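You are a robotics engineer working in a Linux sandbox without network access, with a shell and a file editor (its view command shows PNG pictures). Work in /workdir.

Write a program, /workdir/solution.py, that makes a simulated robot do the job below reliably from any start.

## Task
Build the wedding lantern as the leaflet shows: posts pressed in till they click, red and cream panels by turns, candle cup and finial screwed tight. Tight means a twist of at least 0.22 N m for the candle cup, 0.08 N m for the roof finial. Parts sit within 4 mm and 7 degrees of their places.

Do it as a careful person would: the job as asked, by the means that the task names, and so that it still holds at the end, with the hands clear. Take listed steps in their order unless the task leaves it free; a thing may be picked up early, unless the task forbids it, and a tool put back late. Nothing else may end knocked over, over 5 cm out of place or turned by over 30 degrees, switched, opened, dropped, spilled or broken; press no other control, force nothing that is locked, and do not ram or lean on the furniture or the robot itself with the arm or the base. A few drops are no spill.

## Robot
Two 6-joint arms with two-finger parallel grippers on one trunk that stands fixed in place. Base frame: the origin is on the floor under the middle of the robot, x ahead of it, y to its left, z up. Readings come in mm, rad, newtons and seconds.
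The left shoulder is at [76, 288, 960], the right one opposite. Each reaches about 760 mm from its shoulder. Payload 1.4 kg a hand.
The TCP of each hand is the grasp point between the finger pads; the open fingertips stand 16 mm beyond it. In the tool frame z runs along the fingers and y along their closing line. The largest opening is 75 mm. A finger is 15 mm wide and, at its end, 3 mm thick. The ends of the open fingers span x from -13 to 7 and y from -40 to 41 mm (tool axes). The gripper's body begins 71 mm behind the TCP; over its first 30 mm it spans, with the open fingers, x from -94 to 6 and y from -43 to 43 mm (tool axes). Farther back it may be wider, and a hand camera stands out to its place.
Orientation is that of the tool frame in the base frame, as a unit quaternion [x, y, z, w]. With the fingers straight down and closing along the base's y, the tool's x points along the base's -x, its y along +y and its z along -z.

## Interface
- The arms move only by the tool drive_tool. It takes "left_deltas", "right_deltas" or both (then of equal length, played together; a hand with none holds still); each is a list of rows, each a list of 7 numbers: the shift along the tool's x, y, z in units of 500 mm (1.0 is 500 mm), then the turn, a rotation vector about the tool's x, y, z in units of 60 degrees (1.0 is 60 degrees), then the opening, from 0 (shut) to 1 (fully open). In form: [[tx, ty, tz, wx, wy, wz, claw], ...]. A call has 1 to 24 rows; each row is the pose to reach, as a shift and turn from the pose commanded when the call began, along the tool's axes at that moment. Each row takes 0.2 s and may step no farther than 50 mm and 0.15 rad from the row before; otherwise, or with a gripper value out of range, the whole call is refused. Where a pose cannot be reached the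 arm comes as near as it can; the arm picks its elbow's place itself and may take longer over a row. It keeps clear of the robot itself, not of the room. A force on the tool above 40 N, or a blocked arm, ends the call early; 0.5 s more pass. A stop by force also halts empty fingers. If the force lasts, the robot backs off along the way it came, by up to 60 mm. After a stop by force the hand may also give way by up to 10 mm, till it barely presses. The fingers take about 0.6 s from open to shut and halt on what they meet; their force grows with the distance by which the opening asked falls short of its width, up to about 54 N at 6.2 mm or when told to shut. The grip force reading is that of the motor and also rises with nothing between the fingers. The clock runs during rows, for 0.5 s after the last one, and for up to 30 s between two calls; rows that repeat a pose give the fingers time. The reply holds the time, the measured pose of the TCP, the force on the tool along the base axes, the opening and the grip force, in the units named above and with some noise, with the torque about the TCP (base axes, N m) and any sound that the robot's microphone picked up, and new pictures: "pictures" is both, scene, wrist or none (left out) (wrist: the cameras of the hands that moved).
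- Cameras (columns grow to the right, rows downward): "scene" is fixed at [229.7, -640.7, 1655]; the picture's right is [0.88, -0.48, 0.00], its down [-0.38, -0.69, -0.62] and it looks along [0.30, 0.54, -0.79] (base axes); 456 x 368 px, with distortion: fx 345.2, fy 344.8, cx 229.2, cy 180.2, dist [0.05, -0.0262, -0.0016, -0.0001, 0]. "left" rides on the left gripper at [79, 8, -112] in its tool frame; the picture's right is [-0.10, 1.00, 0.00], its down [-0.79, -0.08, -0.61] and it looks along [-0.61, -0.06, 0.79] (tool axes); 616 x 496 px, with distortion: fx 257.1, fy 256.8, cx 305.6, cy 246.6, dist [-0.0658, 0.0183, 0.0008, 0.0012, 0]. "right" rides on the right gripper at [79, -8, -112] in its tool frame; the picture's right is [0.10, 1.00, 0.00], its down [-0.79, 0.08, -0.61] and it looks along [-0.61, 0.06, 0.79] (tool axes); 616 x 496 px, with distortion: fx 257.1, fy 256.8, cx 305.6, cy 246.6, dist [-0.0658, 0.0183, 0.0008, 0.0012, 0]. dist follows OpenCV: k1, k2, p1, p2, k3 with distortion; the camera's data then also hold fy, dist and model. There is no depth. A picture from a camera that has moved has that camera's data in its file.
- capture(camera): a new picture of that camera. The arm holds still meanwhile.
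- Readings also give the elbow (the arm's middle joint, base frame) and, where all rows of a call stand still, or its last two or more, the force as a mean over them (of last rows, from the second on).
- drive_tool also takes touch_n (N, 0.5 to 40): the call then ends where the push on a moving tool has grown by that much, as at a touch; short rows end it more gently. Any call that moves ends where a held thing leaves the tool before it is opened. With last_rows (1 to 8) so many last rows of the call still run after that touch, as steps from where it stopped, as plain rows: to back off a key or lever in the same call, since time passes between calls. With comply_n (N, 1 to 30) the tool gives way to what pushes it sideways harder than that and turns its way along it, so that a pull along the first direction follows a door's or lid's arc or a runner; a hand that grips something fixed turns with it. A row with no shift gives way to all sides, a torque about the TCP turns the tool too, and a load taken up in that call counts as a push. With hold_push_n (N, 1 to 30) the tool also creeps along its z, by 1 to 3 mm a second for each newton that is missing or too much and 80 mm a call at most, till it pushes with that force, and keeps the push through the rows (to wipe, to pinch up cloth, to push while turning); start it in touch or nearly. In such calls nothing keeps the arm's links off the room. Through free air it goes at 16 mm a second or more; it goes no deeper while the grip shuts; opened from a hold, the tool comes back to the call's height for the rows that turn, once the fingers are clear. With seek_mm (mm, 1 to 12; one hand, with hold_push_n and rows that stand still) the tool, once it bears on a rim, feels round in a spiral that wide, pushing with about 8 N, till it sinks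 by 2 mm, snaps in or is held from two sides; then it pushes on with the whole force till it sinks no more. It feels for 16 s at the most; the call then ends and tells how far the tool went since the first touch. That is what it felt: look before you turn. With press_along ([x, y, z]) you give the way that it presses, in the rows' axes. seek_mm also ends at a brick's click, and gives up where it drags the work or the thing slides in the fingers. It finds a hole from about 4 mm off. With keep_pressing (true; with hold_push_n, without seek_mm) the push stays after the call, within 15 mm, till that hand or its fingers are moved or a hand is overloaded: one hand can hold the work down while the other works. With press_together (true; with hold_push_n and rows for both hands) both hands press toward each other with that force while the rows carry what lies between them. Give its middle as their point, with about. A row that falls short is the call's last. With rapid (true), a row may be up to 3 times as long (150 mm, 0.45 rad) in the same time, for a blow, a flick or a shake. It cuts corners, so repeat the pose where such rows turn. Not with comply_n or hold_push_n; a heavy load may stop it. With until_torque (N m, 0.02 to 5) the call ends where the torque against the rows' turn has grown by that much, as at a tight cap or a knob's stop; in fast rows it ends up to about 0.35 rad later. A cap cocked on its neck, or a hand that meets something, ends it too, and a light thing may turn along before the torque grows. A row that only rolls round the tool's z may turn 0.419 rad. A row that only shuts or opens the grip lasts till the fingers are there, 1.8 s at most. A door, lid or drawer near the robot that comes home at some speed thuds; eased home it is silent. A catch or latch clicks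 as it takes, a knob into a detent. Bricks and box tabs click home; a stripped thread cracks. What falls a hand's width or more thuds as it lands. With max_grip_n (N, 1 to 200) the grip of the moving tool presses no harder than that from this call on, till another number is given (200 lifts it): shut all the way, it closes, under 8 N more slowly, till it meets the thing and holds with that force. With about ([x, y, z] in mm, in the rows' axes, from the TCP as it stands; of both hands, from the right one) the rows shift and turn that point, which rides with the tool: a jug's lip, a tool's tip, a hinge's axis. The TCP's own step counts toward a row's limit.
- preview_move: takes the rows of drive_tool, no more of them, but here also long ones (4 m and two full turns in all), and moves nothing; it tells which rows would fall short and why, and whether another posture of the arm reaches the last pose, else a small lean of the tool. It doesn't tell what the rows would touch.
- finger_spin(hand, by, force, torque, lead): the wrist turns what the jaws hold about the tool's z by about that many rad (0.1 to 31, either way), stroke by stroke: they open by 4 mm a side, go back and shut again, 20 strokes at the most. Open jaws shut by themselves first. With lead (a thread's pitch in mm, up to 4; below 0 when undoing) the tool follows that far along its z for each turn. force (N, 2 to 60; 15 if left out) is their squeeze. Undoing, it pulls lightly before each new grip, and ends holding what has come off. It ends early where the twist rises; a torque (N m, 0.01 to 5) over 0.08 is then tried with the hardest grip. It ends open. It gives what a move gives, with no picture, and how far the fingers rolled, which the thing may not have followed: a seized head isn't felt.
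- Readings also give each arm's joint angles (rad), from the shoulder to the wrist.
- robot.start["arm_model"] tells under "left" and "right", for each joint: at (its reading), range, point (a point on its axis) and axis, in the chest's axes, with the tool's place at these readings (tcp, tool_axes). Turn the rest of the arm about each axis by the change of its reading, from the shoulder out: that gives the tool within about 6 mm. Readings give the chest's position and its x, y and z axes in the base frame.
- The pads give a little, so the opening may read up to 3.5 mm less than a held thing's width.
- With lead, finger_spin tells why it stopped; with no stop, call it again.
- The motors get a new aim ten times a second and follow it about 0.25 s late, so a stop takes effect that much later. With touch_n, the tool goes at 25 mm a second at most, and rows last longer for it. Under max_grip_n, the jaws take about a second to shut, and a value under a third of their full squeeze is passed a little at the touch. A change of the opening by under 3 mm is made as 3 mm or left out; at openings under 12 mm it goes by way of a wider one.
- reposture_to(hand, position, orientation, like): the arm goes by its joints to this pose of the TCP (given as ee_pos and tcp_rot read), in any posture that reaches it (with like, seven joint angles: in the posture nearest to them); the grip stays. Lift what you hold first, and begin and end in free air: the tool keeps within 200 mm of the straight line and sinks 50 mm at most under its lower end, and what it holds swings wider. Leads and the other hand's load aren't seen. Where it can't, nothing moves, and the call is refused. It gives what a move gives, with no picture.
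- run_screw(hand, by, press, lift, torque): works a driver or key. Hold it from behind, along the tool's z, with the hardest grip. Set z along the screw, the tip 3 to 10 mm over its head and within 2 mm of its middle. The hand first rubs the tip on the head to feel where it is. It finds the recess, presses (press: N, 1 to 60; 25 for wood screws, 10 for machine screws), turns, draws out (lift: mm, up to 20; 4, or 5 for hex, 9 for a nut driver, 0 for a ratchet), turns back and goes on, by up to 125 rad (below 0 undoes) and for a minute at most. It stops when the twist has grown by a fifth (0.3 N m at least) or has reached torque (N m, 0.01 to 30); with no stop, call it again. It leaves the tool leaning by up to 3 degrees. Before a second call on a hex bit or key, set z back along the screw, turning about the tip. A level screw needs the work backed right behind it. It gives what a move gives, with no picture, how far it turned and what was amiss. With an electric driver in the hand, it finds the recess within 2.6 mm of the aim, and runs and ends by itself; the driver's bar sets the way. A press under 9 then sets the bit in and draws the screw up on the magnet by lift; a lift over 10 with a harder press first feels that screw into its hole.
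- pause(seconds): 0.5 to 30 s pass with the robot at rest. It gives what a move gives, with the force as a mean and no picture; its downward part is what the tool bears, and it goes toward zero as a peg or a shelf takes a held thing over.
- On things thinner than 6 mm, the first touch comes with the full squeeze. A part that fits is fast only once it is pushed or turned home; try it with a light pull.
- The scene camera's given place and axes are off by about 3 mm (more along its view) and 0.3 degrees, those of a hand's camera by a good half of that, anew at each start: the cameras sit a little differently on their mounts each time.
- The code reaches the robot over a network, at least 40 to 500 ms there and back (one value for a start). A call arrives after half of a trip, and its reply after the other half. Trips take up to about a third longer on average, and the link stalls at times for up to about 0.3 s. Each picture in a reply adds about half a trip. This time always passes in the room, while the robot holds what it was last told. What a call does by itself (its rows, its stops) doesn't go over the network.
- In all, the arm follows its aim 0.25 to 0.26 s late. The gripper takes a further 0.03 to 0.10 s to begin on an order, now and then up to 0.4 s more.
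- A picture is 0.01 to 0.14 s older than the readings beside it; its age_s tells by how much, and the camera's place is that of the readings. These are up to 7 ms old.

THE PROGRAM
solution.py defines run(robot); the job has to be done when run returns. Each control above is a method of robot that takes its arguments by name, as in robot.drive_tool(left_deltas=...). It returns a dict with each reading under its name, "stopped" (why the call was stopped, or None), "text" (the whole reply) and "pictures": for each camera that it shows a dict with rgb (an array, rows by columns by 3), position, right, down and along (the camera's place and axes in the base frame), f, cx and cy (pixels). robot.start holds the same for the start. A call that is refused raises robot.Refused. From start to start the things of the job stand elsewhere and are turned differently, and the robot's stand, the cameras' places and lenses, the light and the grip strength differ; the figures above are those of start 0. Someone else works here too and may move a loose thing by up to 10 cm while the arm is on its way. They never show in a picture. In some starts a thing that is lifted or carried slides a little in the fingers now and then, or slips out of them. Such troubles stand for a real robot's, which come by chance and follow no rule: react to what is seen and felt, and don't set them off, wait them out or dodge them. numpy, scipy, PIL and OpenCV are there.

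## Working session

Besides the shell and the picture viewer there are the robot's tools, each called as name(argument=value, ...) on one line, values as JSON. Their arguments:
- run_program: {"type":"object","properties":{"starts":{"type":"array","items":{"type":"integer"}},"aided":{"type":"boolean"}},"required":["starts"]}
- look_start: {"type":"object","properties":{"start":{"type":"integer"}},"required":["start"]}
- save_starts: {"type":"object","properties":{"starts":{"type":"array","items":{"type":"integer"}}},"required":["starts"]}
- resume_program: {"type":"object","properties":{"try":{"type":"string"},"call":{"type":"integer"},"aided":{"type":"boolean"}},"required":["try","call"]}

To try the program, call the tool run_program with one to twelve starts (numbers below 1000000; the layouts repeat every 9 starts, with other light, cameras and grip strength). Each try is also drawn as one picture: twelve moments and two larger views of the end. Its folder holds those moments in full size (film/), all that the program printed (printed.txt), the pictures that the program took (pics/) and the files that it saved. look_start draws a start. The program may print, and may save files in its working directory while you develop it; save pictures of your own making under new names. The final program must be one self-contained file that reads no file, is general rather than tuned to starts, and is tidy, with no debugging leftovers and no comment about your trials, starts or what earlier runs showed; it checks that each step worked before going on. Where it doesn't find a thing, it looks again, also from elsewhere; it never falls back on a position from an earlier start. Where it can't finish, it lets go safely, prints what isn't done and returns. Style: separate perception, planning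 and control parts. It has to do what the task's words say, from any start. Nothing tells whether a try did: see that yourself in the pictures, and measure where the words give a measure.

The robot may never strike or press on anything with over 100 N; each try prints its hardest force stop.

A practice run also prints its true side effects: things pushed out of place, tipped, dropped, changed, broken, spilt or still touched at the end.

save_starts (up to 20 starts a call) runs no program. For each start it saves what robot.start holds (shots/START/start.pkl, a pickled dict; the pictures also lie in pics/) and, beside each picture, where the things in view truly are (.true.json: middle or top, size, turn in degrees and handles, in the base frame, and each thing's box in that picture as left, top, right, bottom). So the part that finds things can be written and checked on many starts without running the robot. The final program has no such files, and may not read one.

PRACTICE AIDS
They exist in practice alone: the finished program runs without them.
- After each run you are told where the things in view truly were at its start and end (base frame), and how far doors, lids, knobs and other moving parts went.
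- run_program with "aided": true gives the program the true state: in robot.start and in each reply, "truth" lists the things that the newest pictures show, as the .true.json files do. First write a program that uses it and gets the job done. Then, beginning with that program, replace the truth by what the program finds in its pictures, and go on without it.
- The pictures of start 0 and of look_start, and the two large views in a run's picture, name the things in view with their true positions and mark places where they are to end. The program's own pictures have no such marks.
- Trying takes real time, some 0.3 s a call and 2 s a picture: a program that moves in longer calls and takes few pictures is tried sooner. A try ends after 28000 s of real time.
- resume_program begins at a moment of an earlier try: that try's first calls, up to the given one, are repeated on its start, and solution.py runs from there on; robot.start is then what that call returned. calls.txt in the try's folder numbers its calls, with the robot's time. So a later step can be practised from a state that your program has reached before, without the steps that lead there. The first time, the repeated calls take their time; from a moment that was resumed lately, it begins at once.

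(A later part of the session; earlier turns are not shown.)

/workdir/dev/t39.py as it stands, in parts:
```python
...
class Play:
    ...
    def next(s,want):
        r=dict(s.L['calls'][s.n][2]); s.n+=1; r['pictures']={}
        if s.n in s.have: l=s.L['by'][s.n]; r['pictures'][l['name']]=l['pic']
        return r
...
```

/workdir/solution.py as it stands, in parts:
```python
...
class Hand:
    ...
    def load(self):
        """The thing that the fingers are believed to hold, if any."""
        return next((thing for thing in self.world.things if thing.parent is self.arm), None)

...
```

run_program(starts=[116,117,118,119,120,121,122,123,124,125,126,127])

```text
start 116: the program ran to its end; ended at 1833 s after 912 calls; force stops 0; side effects: none; picture: runs/039_start116/film.png
truly, at the start (base frame, mm): lantern deck middle [491.0, 201.0, 756.0], turned -94.0 degrees; battery candle middle [461.0, -7.0, 768.0], turned -109.0 degrees; wedding panel middle [502.0, -159.0, 803.0], turned -93.0 degrees; blossom panel middle [492.0, -321.0, 803.0], turned -93.0 degrees; wedding panel middle [498.0, -213.0, 803.0], turned -93.0 degrees; blossom panel middle [489.0, -375.0, 803.0], turned -93.0 degrees; wedding panel middle [495.0, -267.0, 803.0], turned -93.0 degrees; blossom panel middle [485.0, -429.0, 803.0], turned -93.0 degrees; lantern crown middle [529.0, 404.0, 748.0], turned -90.0 degrees; lantern roof middle [742.0, 285.0, 772.0], turned -64.0 degrees; candle cup middle [476.0, 74.0, 754.0], turned -81.0 degrees; lantern post middle [572.0, -163.0, 818.0], turned -93.0 degrees; lantern post middle [569.0, -217.0, 818.0], turned -93.0 degrees; lantern post middle [566.0, -271.0, 818.0], turned -93.0 degrees; lantern post middle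 [563.0, -325.0, 818.0], turned -93.0 degrees; lantern post middle [560.0, -379.0, 818.0], turned -93.0 degrees
truly, at the end (base frame, mm): lantern deck middle [460.0, -38.0, 786.0], turned -89.0 degrees; wedding panel middle [511.0, -37.0, 833.0], turned 1.0 degrees; blossom panel middle [486.0, -81.0, 833.0], turned -59.0 degrees; wedding panel middle [436.0, -81.0, 833.0], turned -119.0 degrees; blossom panel middle [485.0, 6.0, 833.0], turned -119.0 degrees; blossom panel middle [413.0, -38.0, 833.0], turned 1.0 degrees; lantern crown middle [460.0, -38.0, 901.0], turned -150.0 degrees; lantern roof middle [460.0, -38.0, 933.0], turned -92.0 degrees; lantern post middle [511.0, -66.0, 841.0], turned -70.0 degrees; lantern post middle [410.0, -9.0, 841.0], turned -49.0 degrees; lantern post middle [461.0, -96.0, 841.0], turned -59.0 degrees; lantern post middle [410.0, -67.0, 841.0], turned -49.0 degrees; roof finial middle [460.0, -38.0, 974.0], turned -55.0 degrees; panel rack middle [521.0, -296.0, 753.0], turned -93.0 degrees; lantern foot middle [461.0, -38.0, 776.0], turned -93.0 degrees
post 1: the post 1 doesn't go in
The lantern is built.

start 117: the program ran to its end; ended at 1371 s after 890 calls; force stops 0; side effects: none; picture: runs/039_start117/film.png
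truly, at the start (base frame, mm): lantern deck middle [533.0, 154.0, 756.0], turned -98.0 degrees; battery candle middle [460.0, -56.0, 768.0], turned -119.0 degrees; wedding panel middle [477.0, -225.0, 803.0], turned -90.0 degrees; blossom panel middle [476.0, -387.0, 803.0], turned -90.0 degrees; wedding panel middle [477.0, -279.0, 803.0], turned -90.0 degrees; blossom panel middle [476.0, -441.0, 803.0], turned -90.0 degrees; wedding panel middle [476.0, -333.0, 803.0], turned -90.0 degrees; blossom panel middle [475.0, -495.0, 803.0], turned -90.0 degrees; lantern crown middle [661.0, 361.0, 748.0], turned -98.0 degrees; lantern roof middle [696.0, 180.0, 772.0], turned -96.0 degrees; candle cup middle [493.0, 36.0, 754.0], turned -108.0 degrees; lantern post middle [548.0, -226.0, 818.0], turned -90.0 degrees; lantern post middle [548.0, -280.0, 818.0], turned -90.0 degrees; lantern post middle [547.0, -334.0, 818.0], turned -90.0 degrees; lantern post middle [547.0, -388.0, 818.0], turned -90.0 degrees; lantern post middle [547.0, -442.0, 818.0], turned -90.0 degrees
truly, at the end (base frame, mm): lantern deck middle [495.0, -93.0, 786.0], turned -97.0 degrees; wedding panel middle [545.0, -99.0, 833.0], turned -6.0 degrees; blossom panel middle [514.0, -137.0, 833.0], turned -67.0 degrees; wedding panel middle [464.0, -133.0, 833.0], turned -127.0 degrees; blossom panel middle [448.0, -87.0, 833.0], turned -7.0 degrees; lantern crown middle [495.0, -93.0, 901.0], turned -158.0 degrees; lantern roof middle [495.0, -93.0, 933.0], turned -160.0 degrees; candle cup middle [494.0, -92.0, 817.0], turned -140.0 degrees; lantern post middle [541.0, -127.0, 841.0], turned -67.0 degrees; lantern post middle [449.0, -58.0, 841.0], turned -47.0 degrees; lantern post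 middle [488.0, -150.0, 841.0], turned -47.0 degrees; lantern post middle [442.0, -115.0, 841.0], turned -48.0 degrees; roof finial middle [495.0, -93.0, 974.0], turned -60.0 degrees; panel rack middle [504.0, -360.0, 753.0], turned -90.0 degrees; lantern foot middle [494.0, -92.0, 776.0], turned -100.0 degrees
The lantern is built.

start 118: the program ran to its end; ended at 1477 s after 983 calls; force stops 0; side effects: none; picture: runs/039_start118/film.png
truly, at the start (base frame, mm): lantern deck middle [561.0, 153.0, 756.0], turned -98.0 degrees; battery candle middle [491.0, -55.0, 768.0], turned -98.0 degrees; wedding panel middle [497.0, -194.0, 803.0], turned -103.0 degrees; blossom panel middle [461.0, -351.0, 803.0], turned -103.0 degrees; wedding panel middle [485.0, -246.0, 803.0], turned -103.0 degrees; blossom panel middle [449.0, -404.0, 803.0], turned -103.0 degrees; wedding panel middle [473.0, -299.0, 803.0], turned -103.0 degrees; blossom panel middle [436.0, -457.0, 803.0], turned -103.0 degrees; lantern crown middle [623.0, 361.0, 748.0], turned -122.0 degrees; lantern roof middle [719.0, 133.0, 772.0], turned -97.0 degrees; candle cup middle [482.0, 8.0, 754.0], turned -101.0 degrees; lantern post middle [567.0, -210.0, 818.0], turned -103.0 degrees; lantern post middle [554.0, -262.0, 818.0], turned -103.0 degrees; lantern post middle [542.0, -315.0, 818.0], turned -103.0 degrees; lantern post middle [530.0, -367.0, 818.0], turned -103.0 degrees; lantern post middle [518.0, -420.0, 818.0], turned -103.0 degrees
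truly, at the end (base frame, mm): lantern deck middle [482.0, -84.0, 786.0], turned -91.0 degrees; wedding panel middle [532.0, -86.0, 833.0], turned -1.0 degrees; blossom panel middle [507.0, -131.0, 833.0], turned -61.0 degrees; wedding panel middle [456.0, -127.0, 833.0], turned -121.0 degrees; blossom panel middle [432.0, -83.0, 833.0], turned -1.0 degrees; lantern crown middle [482.0, -84.0, 901.0], turned -152.0 degrees; lantern roof middle [482.0, -84.0, 933.0], turned -155.0 degrees; candle cup middle [482.0, -85.0, 817.0], turned -111.0 degrees; lantern post middle [531.0, -115.0, 841.0], turned -91.0 degrees; lantern post middle [480.0, -142.0, 841.0], turned -72.0 degrees; lantern post middle [432.0, -54.0, 841.0], turned -61.0 degrees; lantern post middle [431.0, -112.0, 841.0], turned -51.0 degrees; roof finial middle [482.0, -84.0, 974.0], turned -95.0 degrees; panel rack middle [494.0, -331.0, 753.0], turned -103.0 degrees; lantern foot middle [482.0, -85.0, 776.0], turned -97.0 degrees
the deck: the deck isn't where it was
the candle: the candle doesn't go in
The lantern is built.

start 119: the program ran to its end; ended at 1473 s after 980 calls; force stops 0; side effects: none; picture: runs/039_start119/film.png
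truly, at the start (base frame, mm): lantern deck middle [486.0, 120.0, 756.0], turned -97.0 degrees; battery candle middle [584.0, 36.0, 768.0], turned -113.0 degrees; wedding panel middle [440.0, -194.0, 803.0], turned -91.0 degrees; blossom panel middle [439.0, -356.0, 803.0], turned -91.0 degrees; wedding panel middle [440.0, -248.0, 803.0], turned -91.0 degrees; blossom panel middle [438.0, -410.0, 803.0], turned -91.0 degrees; wedding panel middle [439.0, -302.0, 803.0], turned -91.0 degrees; blossom panel middle [438.0, -464.0, 803.0], turned -91.0 degrees; lantern crown middle [529.0, 313.0, 748.0], turned -109.0 degrees; lantern roof middle [686.0, 192.0, 772.0], turned -99.0 degrees; candle cup middle [424.0, 10.0, 754.0], turned -104.0 degrees; lantern post middle [511.0, -194.0, 818.0], turned -91.0 degrees; lantern post middle [511.0, -248.0, 818.0], turned -91.0 degrees; lantern post middle [510.0, -302.0, 818.0], turned -91.0 degrees; lantern post middle [510.0, -356.0, 818.0], turned -91.0 degrees; lantern post middle [509.0, -410.0, 818.0], turned -91.0 degrees
truly, at the end (base frame, mm): lantern deck middle [454.0, -65.0, 786.0], turned -153.0 degrees; wedding panel middle [504.0, -68.0, 833.0], turned -3.0 degrees; blossom panel middle [477.0, -110.0, 833.0], turned -63.0 degrees; wedding panel middle [424.0, -109.0, 833.0], turned -123.0 degrees; blossom panel middle [407.0, -62.0, 833.0], turned -3.0 degrees; lantern crown middle [454.0, -65.0, 901.0], turned -154.0 degrees; lantern roof middle [454.0, -65.0, 933.0], turned -156.0 degrees; lantern post middle [457.0, -7.0, 841.0], turned -53.0 degrees; lantern post middle [502.0, -97.0, 841.0], turned -73.0 degrees; lantern post middle [405.0, -33.0, 841.0], turned -39.0 degrees; lantern post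 middle [451.0, -123.0, 841.0], turned -54.0 degrees; lantern post middle [402.0, -91.0, 841.0], turned -43.0 degrees; roof finial middle [454.0, -65.0, 974.0], turned -109.0 degrees; panel rack middle [467.0, -329.0, 753.0], turned -91.0 degrees; lantern foot middle [454.0, -64.0, 776.0], turned -104.0 degrees
the candle: the candle doesn't go in
the candle: the candle doesn't go in
the candle: the candle doesn't go in
red panel 1: the red panel 1 isn't where it was
red panel 3: the red panel 3 doesn't go in
The lantern is built.

start 120: the program ran to its end; ended at 1794 s after 874 calls; force stops 0; side effects: none; picture: runs/039_start120/film.png
truly, at the start (base frame, mm): lantern deck middle [499.0, 119.0, 756.0], turned -108.0 degrees; battery candle middle [461.0, -57.0, 768.0], turned -100.0 degrees; wedding panel middle [548.0, -308.0, 803.0], turned -122.0 degrees; blossom panel middle [463.0, -446.0, 803.0], turned -122.0 degrees; wedding panel middle [520.0, -354.0, 803.0], turned -122.0 degrees; blossom panel middle [434.0, -492.0, 803.0], turned -122.0 degrees; wedding panel middle [491.0, -400.0, 803.0], turned -122.0 degrees; blossom panel middle [406.0, -538.0, 803.0], turned -122.0 degrees; lantern crown middle [535.0, 305.0, 748.0], turned -93.0 degrees; lantern roof middle [685.0, 157.0, 772.0], turned -100.0 degrees; candle cup middle [465.0, -1.0, 754.0], turned -86.0 degrees; lantern post middle [608.0, -346.0, 818.0], turned -122.0 degrees; lantern post middle [580.0, -391.0, 818.0], turned -122.0 degrees; lantern post middle [552.0, -437.0, 818.0], turned -122.0 degrees; lantern post middle [523.0, -483.0, 818.0], turned -122.0 degrees; lantern post middle [495.0, -529.0, 818.0], turned -122.0 degrees
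truly, at the end (base frame, mm): lantern deck middle [495.0, -108.0, 786.0], turned -155.0 degrees; wedding panel middle [548.0, -112.0, 833.0], turned -5.0 degrees; blossom panel middle [518.0, -156.0, 833.0], turned -65.0 degrees; wedding panel middle [466.0, -149.0, 833.0], turned -124.0 degrees; blossom panel middle [445.0, -103.0, 833.0], turned -5.0 degrees; lantern crown middle [495.0, -108.0, 901.0], turned -156.0 degrees; lantern roof middle [495.0, -108.0, 933.0], turned -158.0 degrees; candle cup middle [495.0, -108.0, 817.0], turned -127.0 degrees; lantern post middle [543.0, -141.0, 841.0], turned -94.0 degrees; lantern post middle [490.0, -166.0, 841.0], turned -85.0 degrees; lantern post middle [448.0, -75.0, 841.0], turned -65.0 degrees; lantern post middle [443.0, -133.0, 841.0], turned -64.0 degrees; roof finial middle [495.0, -108.0, 974.0], turned -56.0 degrees; panel rack middle [501.0, -438.0, 753.0], turned -122.0 degrees; lantern foot middle [495.0, -108.0, 776.0], turned -99.0 degrees
The lantern is built.

start 121: the program ran to its end; ended at 1591 s after 914 calls; force stops 0; side effects: none; picture: runs/039_start121/film.png
truly, at the start (base frame, mm): lantern deck middle [506.0, 119.0, 756.0], turned -87.0 degrees; battery candle middle [453.0, -71.0, 768.0], turned -114.0 degrees; wedding panel middle [482.0, -224.0, 803.0], turned -111.0 degrees; blossom panel middle [424.0, -375.0, 803.0], turned -111.0 degrees; wedding panel middle [462.0, -274.0, 803.0], turned -111.0 degrees; blossom panel middle [404.0, -426.0, 803.0], turned -111.0 degrees; wedding panel middle [443.0, -325.0, 803.0], turned -111.0 degrees; blossom panel middle [385.0, -476.0, 803.0], turned -111.0 degrees; lantern crown middle [546.0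, 323.0, 748.0], turned -112.0 degrees; lantern roof middle [722.0, 147.0, 772.0], turned -76.0 degrees; candle cup middle [461.0, -2.0, 754.0], turned -83.0 degrees; lantern post middle [548.0, -249.0, 818.0], turned -111.0 degrees; lantern post middle [529.0, -300.0, 818.0], turned -111.0 degrees; lantern post middle [509.0, -350.0, 818.0], turned -111.0 degrees; lantern post middle [490.0, -401.0, 818.0], turned -111.0 degrees; lantern post middle [471.0, -451.0, 818.0], turned -111.0 degrees
truly, at the end (base frame, mm): lantern deck middle [468.0, -70.0, 786.0], turned -90.0 degrees; wedding panel middle [518.0, -70.0, 833.0], turned 0.0 degrees; blossom panel middle [492.0, -113.0, 833.0], turned -60.0 degrees; wedding panel middle [442.0, -113.0, 833.0], turned -120.0 degrees; blossom panel middle [493.0, -26.0, 833.0], turned -120.0 degrees; wedding panel middle [445.0, -29.0, 833.0], turned -60.0 degrees; blossom panel middle [417.0, -70.0, 833.0], turned 0.0 degrees; lantern crown middle [468.0, -70.0, 901.0], turned -151.0 degrees; lantern roof middle [468.0, -70.0, 933.0], turned -94.0 degrees; candle cup middle [467.0, -70.0, 817.0], turned -106.0 degrees; lantern post middle [518.0, -41.0, 841.0], turned -59.0 degrees; lantern post middle [518.0, -99.0, 841.0], turned -90.0 degrees; lantern post middle [468.0, -12.0, 841.0], turned -71.0 degrees; lantern post middle [467.0, -128.0, 841.0], turned -81.0 degrees; lantern post middle [418.0, -40.0, 841.0], turned -61.0 degrees; lantern post middle [417.0, -98.0, 841.0], turned -20.0 degrees
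The lantern is built.

start 122: the program ran to its end; ended at 1688 s after 893 calls; force stops 0; side effects: none; picture: runs/039_start122/film.png
truly, at the start (base frame, mm): lantern deck middle [565.0, 73.0, 756.0], turned -109.0 degrees; battery candle middle [462.0, -116.0, 768.0], turned -118.0 degrees; wedding panel middle [441.0, -232.0, 803.0], turned -101.0 degrees; blossom panel middle [410.0, -391.0, 803.0], turned -101.0 degrees; wedding panel middle [431.0, -285.0, 803.0], turned -101.0 degrees; blossom panel middle [400.0, -444.0, 803.0], turned -101.0 degrees; wedding panel middle [420.0, -338.0, 803.0], turned -101.0 degrees; blossom panel middle [389.0, -497.0, 803.0], turned -101.0 degrees; lantern crown middle [635.0, 277.0, 748.0], turned -89.0 degrees; lantern roof middle [792.0, 138.0, 772.0], turned -109.0 degrees; candle cup middle [513.0, -51.0, 754.0], turned -86.0 degrees; lantern post middle [511.0, -245.0, 818.0], turned -101.0 degrees; lantern post middle [500.0, -298.0, 818.0], turned -101.0 degrees; lantern post middle [490.0, -351.0, 818.0], turned -101.0 degrees; lantern post middle [480.0, -404.0, 818.0], turned -101.0 degrees; lantern post middle [469.0, -457.0, 818.0], turned -101.0 degrees
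truly, at the end (base frame, mm): lantern deck middle [499.0, -110.0, 786.0], turned -162.0 degrees; wedding panel middle [552.0, -121.0, 833.0], turned -12.0 degrees; blossom panel middle [516.0, -161.0, 833.0], turned -72.0 degrees; wedding panel middle [466.0, -148.0, 833.0], turned -132.0 degrees; blossom panel middle [447.0, -100.0, 833.0], turned -12.0 degrees; lantern crown middle [499.0, -110.0, 901.0], turned -163.0 degrees; lantern roof middle [499.0, -110.0, 933.0], turned -165.0 degrees; lantern post middle [511.0, -54.0, 841.0], turned -73.0 degrees; lantern post middle [542.0, -149.0, 841.0], turned -72.0 degrees; lantern post middle [456.0, -72.0, 841.0], turned -52.0 degrees; lantern post middle [487.0, -167.0, 841.0], turned -62.0 degrees; lantern post middle [444.0, -128.0, 841.0], turned -1.0 degrees; roof finial middle [499.0, -110.0, 974.0], turned -46.0 degrees; panel rack middle [443.0, -370.0, 753.0], turned -101.0 degrees; lantern foot middle [499.0, -110.0, 776.0], turned -110.0 degrees
The lantern is built.

start 123: the program ran to its end; ended at 1490 s after 829 calls; force stops 0; side effects: none; picture: runs/039_start123/film.png
truly, at the start (base frame, mm): lantern deck middle [530.0, 160.0, 756.0], turned -100.0 degrees; battery candle middle [463.0, -132.0, 768.0], turned -93.0 degrees; wedding panel middle [467.0, -233.0, 803.0], turned -100.0 degrees; blossom panel middle [439.0, -393.0, 803.0], turned -100.0 degrees; wedding panel middle [457.0, -287.0, 803.0], turned -100.0 degrees; blossom panel middle [430.0, -446.0, 803.0], turned -100.0 degrees; wedding panel middle [448.0, -340.0, 803.0], turned -100.0 degrees; blossom panel middle [420.0, -499.0, 803.0], turned -100.0 degrees; lantern crown middle [551.0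, 350.0, 748.0], turned -101.0 degrees; lantern roof middle [714.0, 213.0, 772.0], turned -92.0 degrees; candle cup middle [491.0, 22.0, 754.0], turned -110.0 degrees; lantern post middle [537.0, -246.0, 818.0], turned -100.0 degrees; lantern post middle [527.0, -299.0, 818.0], turned -100.0 degrees; lantern post middle [518.0, -352.0, 818.0], turned -100.0 degrees; lantern post middle [509.0, -405.0, 818.0], turned -100.0 degrees; lantern post middle [500.0, -459.0, 818.0], turned -100.0 degrees
truly, at the end (base frame, mm): lantern deck middle [477.0, -99.0, 786.0], turned -94.0 degrees; blossom panel middle [500.0, -148.0, 833.0], turned -64.0 degrees; wedding panel middle [447.0, -143.0, 833.0], turned -124.0 degrees; blossom panel middle [424.0, -95.0, 833.0], turned -4.0 degrees; lantern crown middle [477.0, -99.0, 901.0], turned -155.0 degrees; lantern roof middle [477.0, -99.0, 933.0], turned -157.0 degrees; candle cup middle [478.0, -100.0, 817.0], turned -140.0 degrees; lantern post middle [525.0, -132.0, 841.0], turned -84.0 degrees; lantern post middle [473.0, -157.0, 841.0], turned -74.0 degrees; lantern post middle [429.0, -67.0, 841.0], turned -44.0 degrees; lantern post middle [425.0, -125.0, 841.0], turned -45.0 degrees; roof finial middle [477.0, -99.0, 974.0], turned -52.0 degrees; panel rack middle [471.0, -371.0, 753.0], turned -100.0 degrees; lantern foot middle [478.0, -100.0, 776.0], turned -98.0 degrees
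The lantern is built.

start 124: the program ran to its end; ended at 1608 s after 936 calls; force stops 0; side effects: none; picture: runs/039_start124/film.png
truly, at the start (base frame, mm): lantern deck middle [505.0, 165.0, 756.0], turned -95.0 degrees; battery candle middle [466.0, -32.0, 768.0], turned -92.0 degrees; wedding panel middle [530.0, -177.0, 803.0], turned -116.0 degrees; blossom panel middle [459.0, -322.0, 803.0], turned -116.0 degrees; wedding panel middle [506.0, -225.0, 803.0], turned -116.0 degrees; blossom panel middle [436.0, -371.0, 803.0], turned -116.0 degrees; wedding panel middle [483.0, -274.0, 803.0], turned -116.0 degrees; blossom panel middle [412.0, -420.0, 803.0], turned -116.0 degrees; lantern crown middle [513.0, 353.0, 748.0], turned -99.0 degrees; lantern roof middle [685.0, 207.0, 772.0], turned -94.0 degrees; candle cup middle [464.0, 31.0, 754.0], turned -70.0 degrees; lantern post middle [594.0, -208.0, 818.0], turned -116.0 degrees; lantern post middle [570.0, -256.0, 818.0], turned -116.0 degrees; lantern post middle [547.0, -305.0, 818.0], turned -116.0 degrees; lantern post middle [523.0, -353.0, 818.0], turned -116.0 degrees; lantern post middle [500.0, -402.0, 818.0], turned -116.0 degrees
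truly, at the end (base frame, mm): lantern deck middle [463.0, -46.0, 786.0], turned -91.0 degrees; wedding panel middle [510.0, -47.0, 833.0], turned -1.0 degrees; blossom panel middle [488.0, -90.0, 833.0], turned -61.0 degrees; wedding panel middle [437.0, -89.0, 833.0], turned -121.0 degrees; blossom panel middle [487.0, -6.0, 833.0], turned -121.0 degrees; wedding panel middle [439.0, -2.0, 833.0], turned -61.0 degrees; blossom panel middle [410.0, -45.0, 833.0], turned -1.0 degrees; lantern crown middle [463.0, -46.0, 901.0], turned -152.0 degrees; lantern roof middle [463.0, -46.0, 933.0], turned -154.0 degrees; lantern post middle [514.0, -18.0, 841.0], turned -82.0 degrees; lantern post middle [464.0, 12.0, 841.0], turned -81.0 degrees; lantern post middle [513.0, -76.0, 841.0], turned -91.0 degrees; lantern post middle [414.0, -16.0, 841.0], turned -71.0 degrees; lantern post middle [462.0, -104.0, 841.0], turned -71.0 degrees; lantern post middle [412.0, -74.0, 841.0], turned -61.0 degrees; roof finial middle [463.0, -46.0, 974.0], turned -89.0 degrees
cream panel 2: the cream panel 2 doesn't go in
The lantern is built.

start 125: the program ran to its end; ended at 1516 s after 945 calls; force stops 0; side effects: none; picture: runs/039_start125/film.png
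truly, at the start (base frame, mm): lantern deck middle [491.0, 201.0, 756.0], turned -94.0 degrees; battery candle middle [461.0, -7.0, 768.0], turned -109.0 degrees; wedding panel middle [502.0, -159.0, 803.0], turned -93.0 degrees; blossom panel middle [492.0, -321.0, 803.0], turned -93.0 degrees; wedding panel middle [498.0, -213.0, 803.0], turned -93.0 degrees; blossom panel middle [489.0, -374.0, 803.0], turned -93.0 degrees; wedding panel middle [495.0, -267.0, 803.0], turned -93.0 degrees; blossom panel middle [486.0, -428.0, 803.0], turned -93.0 degrees; lantern crown middle [528.0, 404.0, 748.0], turned -90.0 degrees; lantern roof middle [742.0, 285.0, 772.0], turned -64.0 degrees; candle cup middle [476.0, 75.0, 754.0], turned -81.0 degrees; lantern post middle [573.0, -163.0, 818.0], turned -93.0 degrees; lantern post middle [569.0, -217.0, 818.0], turned -93.0 degrees; lantern post middle [566.0, -271.0, 818.0], turned -93.0 degrees; lantern post middle [563.0, -325.0, 818.0], turned -93.0 degrees; lantern post middle [560.0, -379.0, 818.0], turned -93.0 degrees
truly, at the end (base frame, mm): lantern deck middle [459.0, -32.0, 786.0], turned -92.0 degrees; blossom panel middle [483.0, -76.0, 833.0], turned -61.0 degrees; wedding panel middle [432.0, -75.0, 833.0], turned -121.0 degrees; blossom panel middle [485.0, 11.0, 833.0], turned -121.0 degrees; wedding panel middle [435.0, 12.0, 833.0], turned -62.0 degrees; blossom panel middle [408.0, -31.0, 833.0], turned -1.0 degrees; lantern crown middle [459.0, -32.0, 901.0], turned -152.0 degrees; lantern roof middle [459.0, -32.0, 933.0], turned -95.0 degrees; lantern post middle [510.0, -5.0, 841.0], turned -61.0 degrees; lantern post middle [460.0, 26.0, 841.0], turned -62.0 degrees; lantern post middle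 [508.0, -63.0, 841.0], turned -72.0 degrees; lantern post middle [409.0, -2.0, 841.0], turned -49.0 degrees; lantern post middle [457.0, -90.0, 841.0], turned -51.0 degrees; lantern post middle [408.0, -60.0, 841.0], turned -41.0 degrees; roof finial middle [459.0, -32.0, 974.0], turned -58.0 degrees; panel rack middle [522.0, -295.0, 753.0], turned -93.0 degrees
red panel 3: the red panel 3 doesn't go in
The lantern is built.

start 126: the program ran to its end; ended at 1821 s after 939 calls; force stops 0; side effects: none; picture: runs/039_start126/film.png
truly, at the start (base frame, mm): lantern deck middle [533.0, 154.0, 756.0], turned -98.0 degrees; battery candle middle [460.0, -56.0, 768.0], turned -119.0 degrees; wedding panel middle [477.0, -225.0, 803.0], turned -90.0 degrees; blossom panel middle [476.0, -387.0, 803.0], turned -90.0 degrees; wedding panel middle [477.0, -279.0, 803.0], turned -90.0 degrees; blossom panel middle [476.0, -441.0, 803.0], turned -90.0 degrees; wedding panel middle [476.0, -333.0, 803.0], turned -90.0 degrees; blossom panel middle [475.0, -495.0, 803.0], turned -90.0 degrees; lantern crown middle [661.0, 361.0, 748.0], turned -98.0 degrees; lantern roof middle [696.0, 180.0, 772.0], turned -96.0 degrees; candle cup middle [493.0, 36.0, 754.0], turned -108.0 degrees; lantern post middle [548.0, -226.0, 818.0], turned -90.0 degrees; lantern post middle [548.0, -280.0, 818.0], turned -90.0 degrees; lantern post middle [547.0, -334.0, 818.0], turned -90.0 degrees; lantern post middle [547.0, -388.0, 818.0], turned -90.0 degrees; lantern post middle [547.0, -442.0, 818.0], turned -90.0 degrees
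truly, at the end (base frame, mm): lantern deck middle [492.0, -78.0, 786.0], turned -96.0 degrees; wedding panel middle [545.0, -83.0, 833.0], turned -6.0 degrees; blossom panel middle [513.0, -123.0, 833.0], turned -65.0 degrees; wedding panel middle [462.0, -121.0, 833.0], turned -126.0 degrees; blossom panel middle [522.0, -37.0, 833.0], turned -126.0 degrees; wedding panel middle [473.0, -35.0, 833.0], turned -66.0 degrees; blossom panel middle [442.0, -73.0, 833.0], turned -5.0 degrees; lantern crown middle [492.0, -78.0, 901.0], turned -157.0 degrees; lantern roof middle [492.0, -78.0, 933.0], turned -159.0 degrees; lantern post middle [545.0, -54.0, 841.0], turned -56.0 degrees; lantern post middle [498.0, -20.0, 841.0], turned -56.0 degrees; lantern post middle [539.0, -112.0, 841.0], turned -66.0 degrees; lantern post middle [445.0, -44.0, 841.0], turned -45.0 degrees; lantern post middle [487.0, -136.0, 841.0], turned -46.0 degrees; lantern post middle [439.0, -102.0, 841.0], turned -46.0 degrees; roof finial middle [492.0, -78.0, 974.0], turned -86.0 degrees
bringing the lantern within reach: the finial isn't where it was
post 2: the post 2 doesn't go in
red panel 3: the red panel 3 doesn't go in
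The lantern is built.

start 127: the program ran to its end; ended at 1537 s after 957 calls; force stops 0; side effects: none; picture: runs/039_start127/film.png
truly, at the start (base frame, mm): lantern deck middle [561.0, 153.0, 756.0], turned -98.0 degrees; battery candle middle [491.0, -55.0, 768.0], turned -98.0 degrees; wedding panel middle [497.0, -194.0, 803.0], turned -103.0 degrees; blossom panel middle [461.0, -351.0, 803.0], turned -103.0 degrees; wedding panel middle [485.0, -246.0, 803.0], turned -103.0 degrees; blossom panel middle [449.0, -404.0, 803.0], turned -103.0 degrees; wedding panel middle [473.0, -299.0, 803.0], turned -103.0 degrees; blossom panel middle [436.0, -457.0, 803.0], turned -103.0 degrees; lantern crown middle [623.0, 361.0, 748.0], turned -122.0 degrees; lantern roof middle [719.0, 133.0, 772.0], turned -97.0 degrees; candle cup middle [482.0, 8.0, 754.0], turned -101.0 degrees; lantern post middle [567.0, -210.0, 818.0], turned -103.0 degrees; lantern post middle [554.0, -262.0, 818.0], turned -103.0 degrees; lantern post middle [542.0, -315.0, 818.0], turned -103.0 degrees; lantern post middle [530.0, -367.0, 818.0], turned -103.0 degrees; lantern post middle [518.0, -420.0, 818.0], turned -103.0 degrees
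truly, at the end (base frame, mm): lantern deck middle [495.0, -100.0, 786.0], turned -97.0 degrees; wedding panel middle [466.0, -137.0, 833.0], turned -127.0 degrees; blossom panel middle [514.0, -146.0, 833.0], turned -67.0 degrees; wedding panel middle [541.0, -106.0, 833.0], turned -7.0 degrees; blossom panel middle [523.0, -62.0, 833.0], turned -127.0 degrees; blossom panel middle [445.0, -94.0, 833.0], turned -7.0 degrees; lantern crown middle [495.0, -100.0, 901.0], turned -158.0 degrees; lantern roof middle [495.0, -100.0, 933.0], turned -160.0 degrees; candle cup middle [495.0, -100.0, 817.0], turned -133.0 degrees; lantern post middle [548.0, -78.0, 841.0], turned -67.0 degrees; lantern post middle [541.0, -135.0, 841.0], turned -78.0 degrees; lantern post middle [449.0, -65.0, 841.0], turned -68.0 degrees; lantern post middle [487.0, -158.0, 841.0], turned -67.0 degrees; lantern post middle [441.0, -122.0, 841.0], turned -57.0 degrees; roof finial middle [495.0, -100.0, 974.0], turned -91.0 degrees; panel rack middle [494.0, -331.0, 753.0], turned -103.0 degrees
red panel 1: the place of the red panel 1 is out of reach
red panel 1: the place of the red panel 1 is out of reach
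the roof: the roof isn't where it was
The lantern is built.
```

```bash
cd /workdir/runs; python3 - <<'EOF'
from PIL import Image, ImageDraw
import glob,re,json,numpy as np
C={116:(460,-38),117:(495,-93),118:(482,-84),119:(454,-65),120:(495,-108),121:(468,-70),122:(499,-110),123:(477,-99),124:(463,-46),125:(459,-32),126:(492,-78),127:(495,-100)}
A=[];B=[]
for s,c in C.items():
    fs=sorted(glob.glob(f'039_start{s}/pics/*.png'),key=lambda p:int(re.findall(r'/(\d+)_',p)[-1]))
    J=[json.load(open(f[:-3]+'json')) for f in fs]
    # first left picture, late in the run, that faces the crown's waiting place
    k=next(i for i,(f,j) in enumerate(zip(fs,J)) if i>len(fs)*.6 and 'left' in f and j['position'][1]>230 and abs(j['along'][1])<.55)
    k=max(i for i in range(k) if 'right' in fs[i])
    for L,f,crop in ((A,fs[k],(110,130,510,496)),(B,fs[-1],(110,130,510,496))):
        im=Image.open(f).rotate(180).crop(crop); im=Image.fromarray((255*(np.array(im)/255)**.75).astype('uint8')); ImageDraw.Draw(im).text((4,4),str(s),fill=(255,255,0)); L.append(im.resize((480,440),Image.LANCZOS))
for L,n in ((A,'a'),(B,'b')):
    o=Image.new('RGB',(480*4,440*3))
    for k,i in enumerate(L): o.paste(i,(k%4*480,k//4*440))
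    o.save(f'/workdir/view/{n}.png')
EOF
cmp /workdir/solution.py 039_start116/solution.py && echo "solution.py is the file that was tried"; cp /workdir/solution.py /workdir/solution_039.py.bak
```

```text
solution.py is the file that was tried
```

View /workdir/view/a.png

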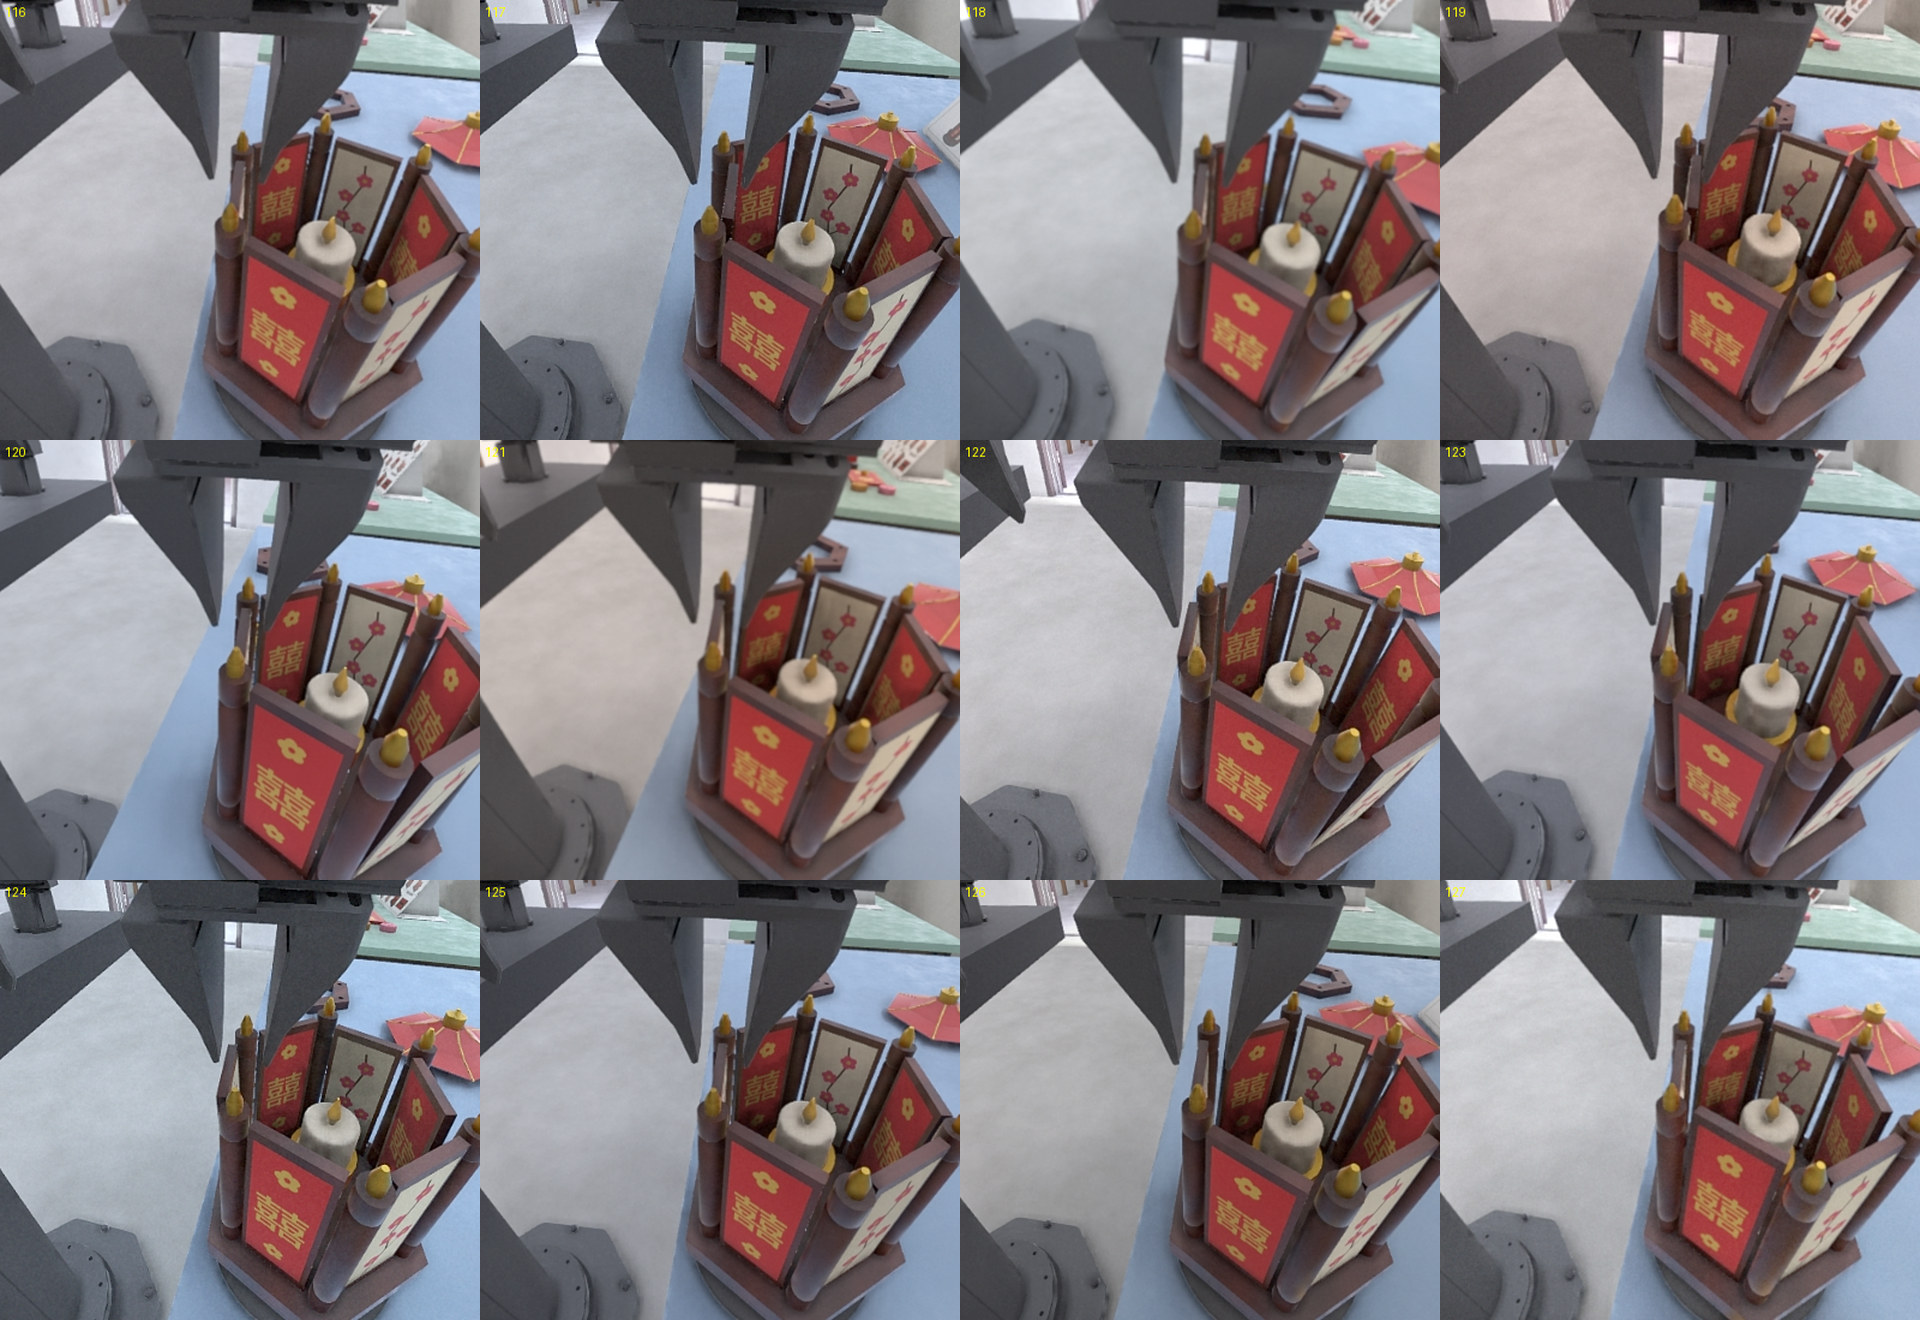

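View /workdir/view/b.png

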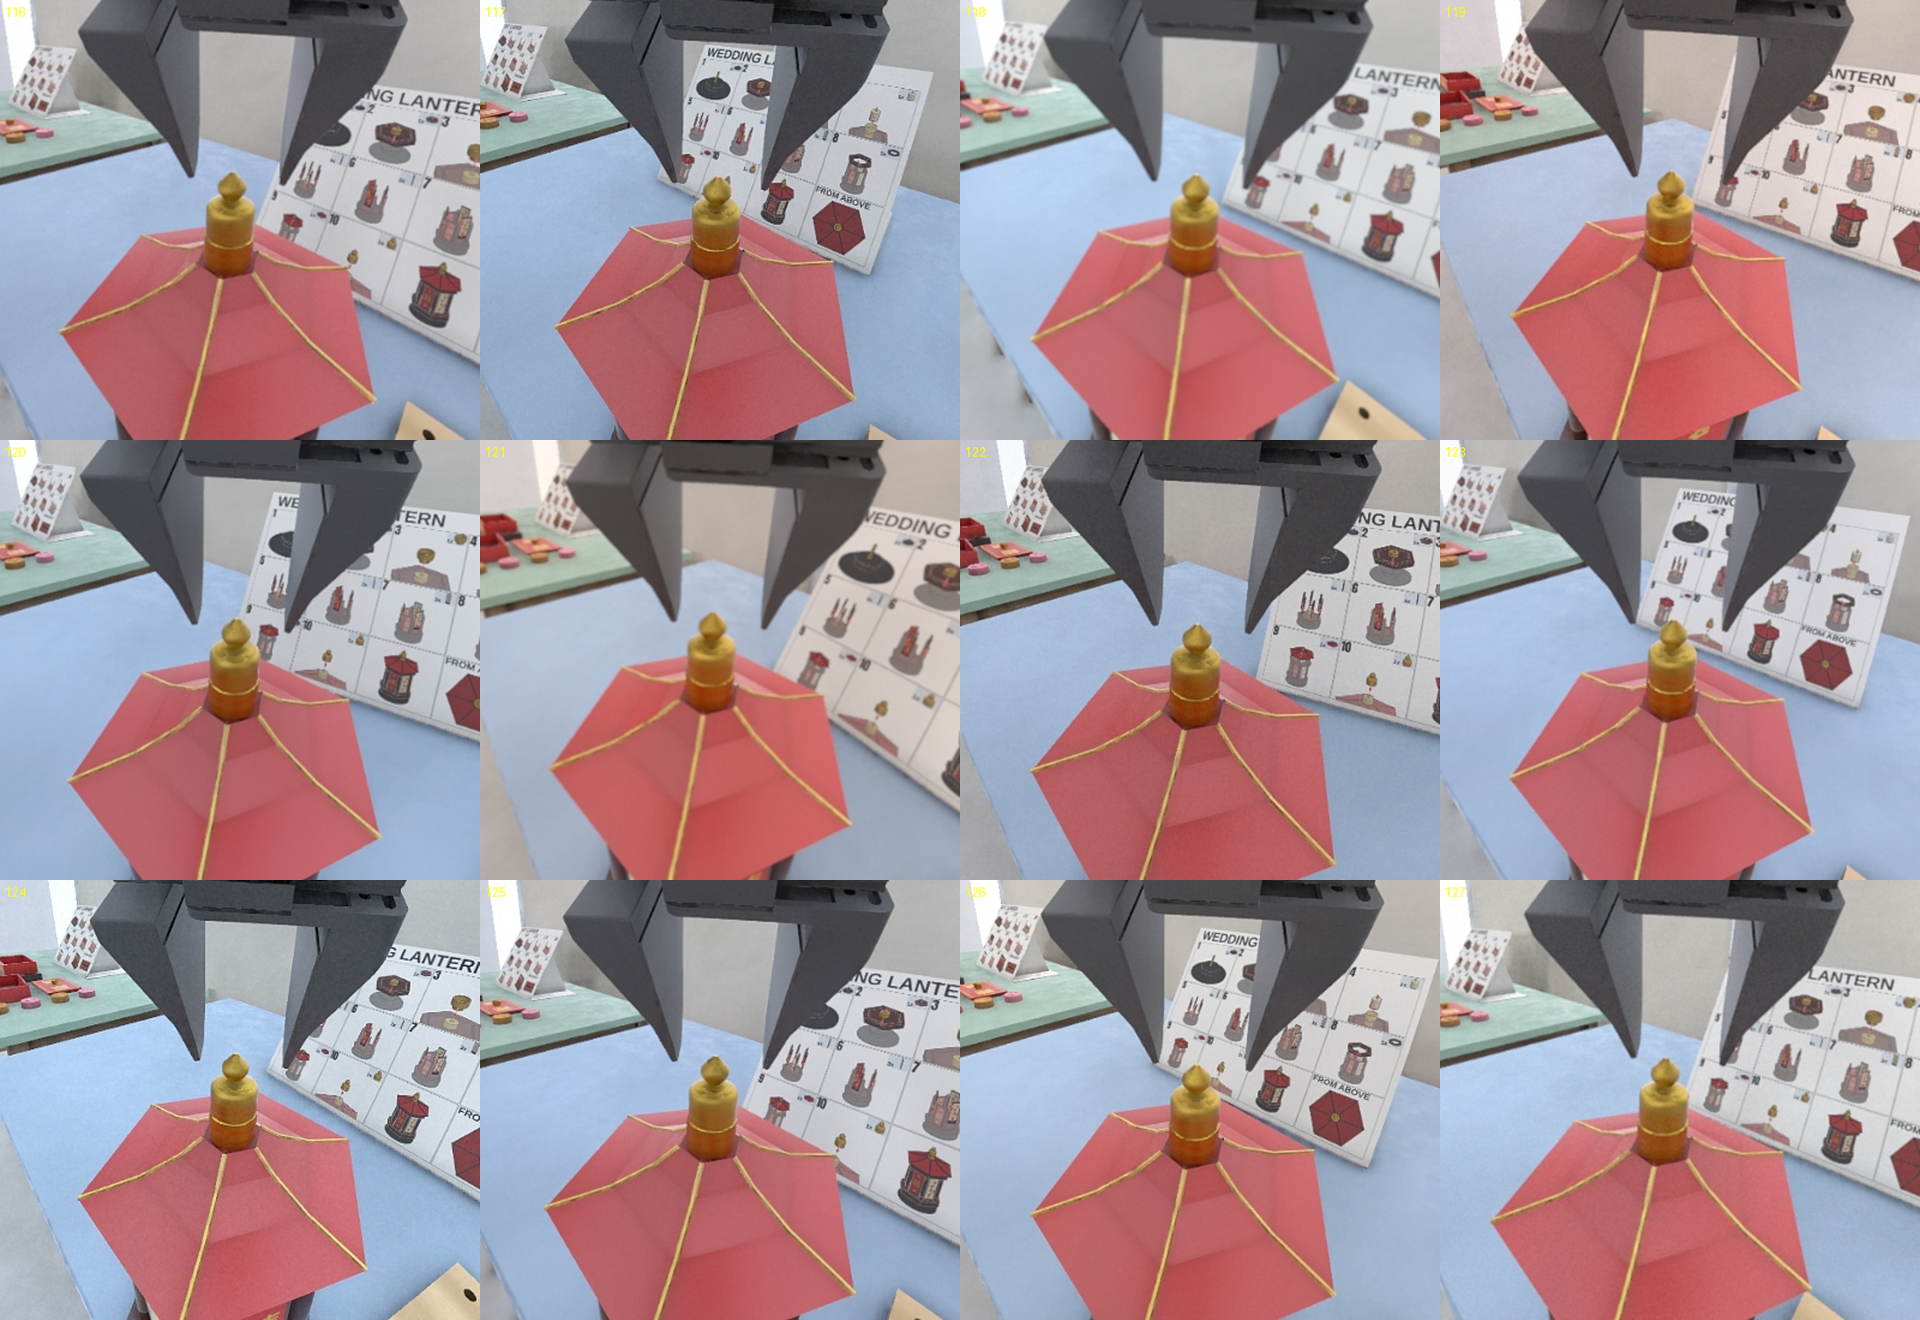

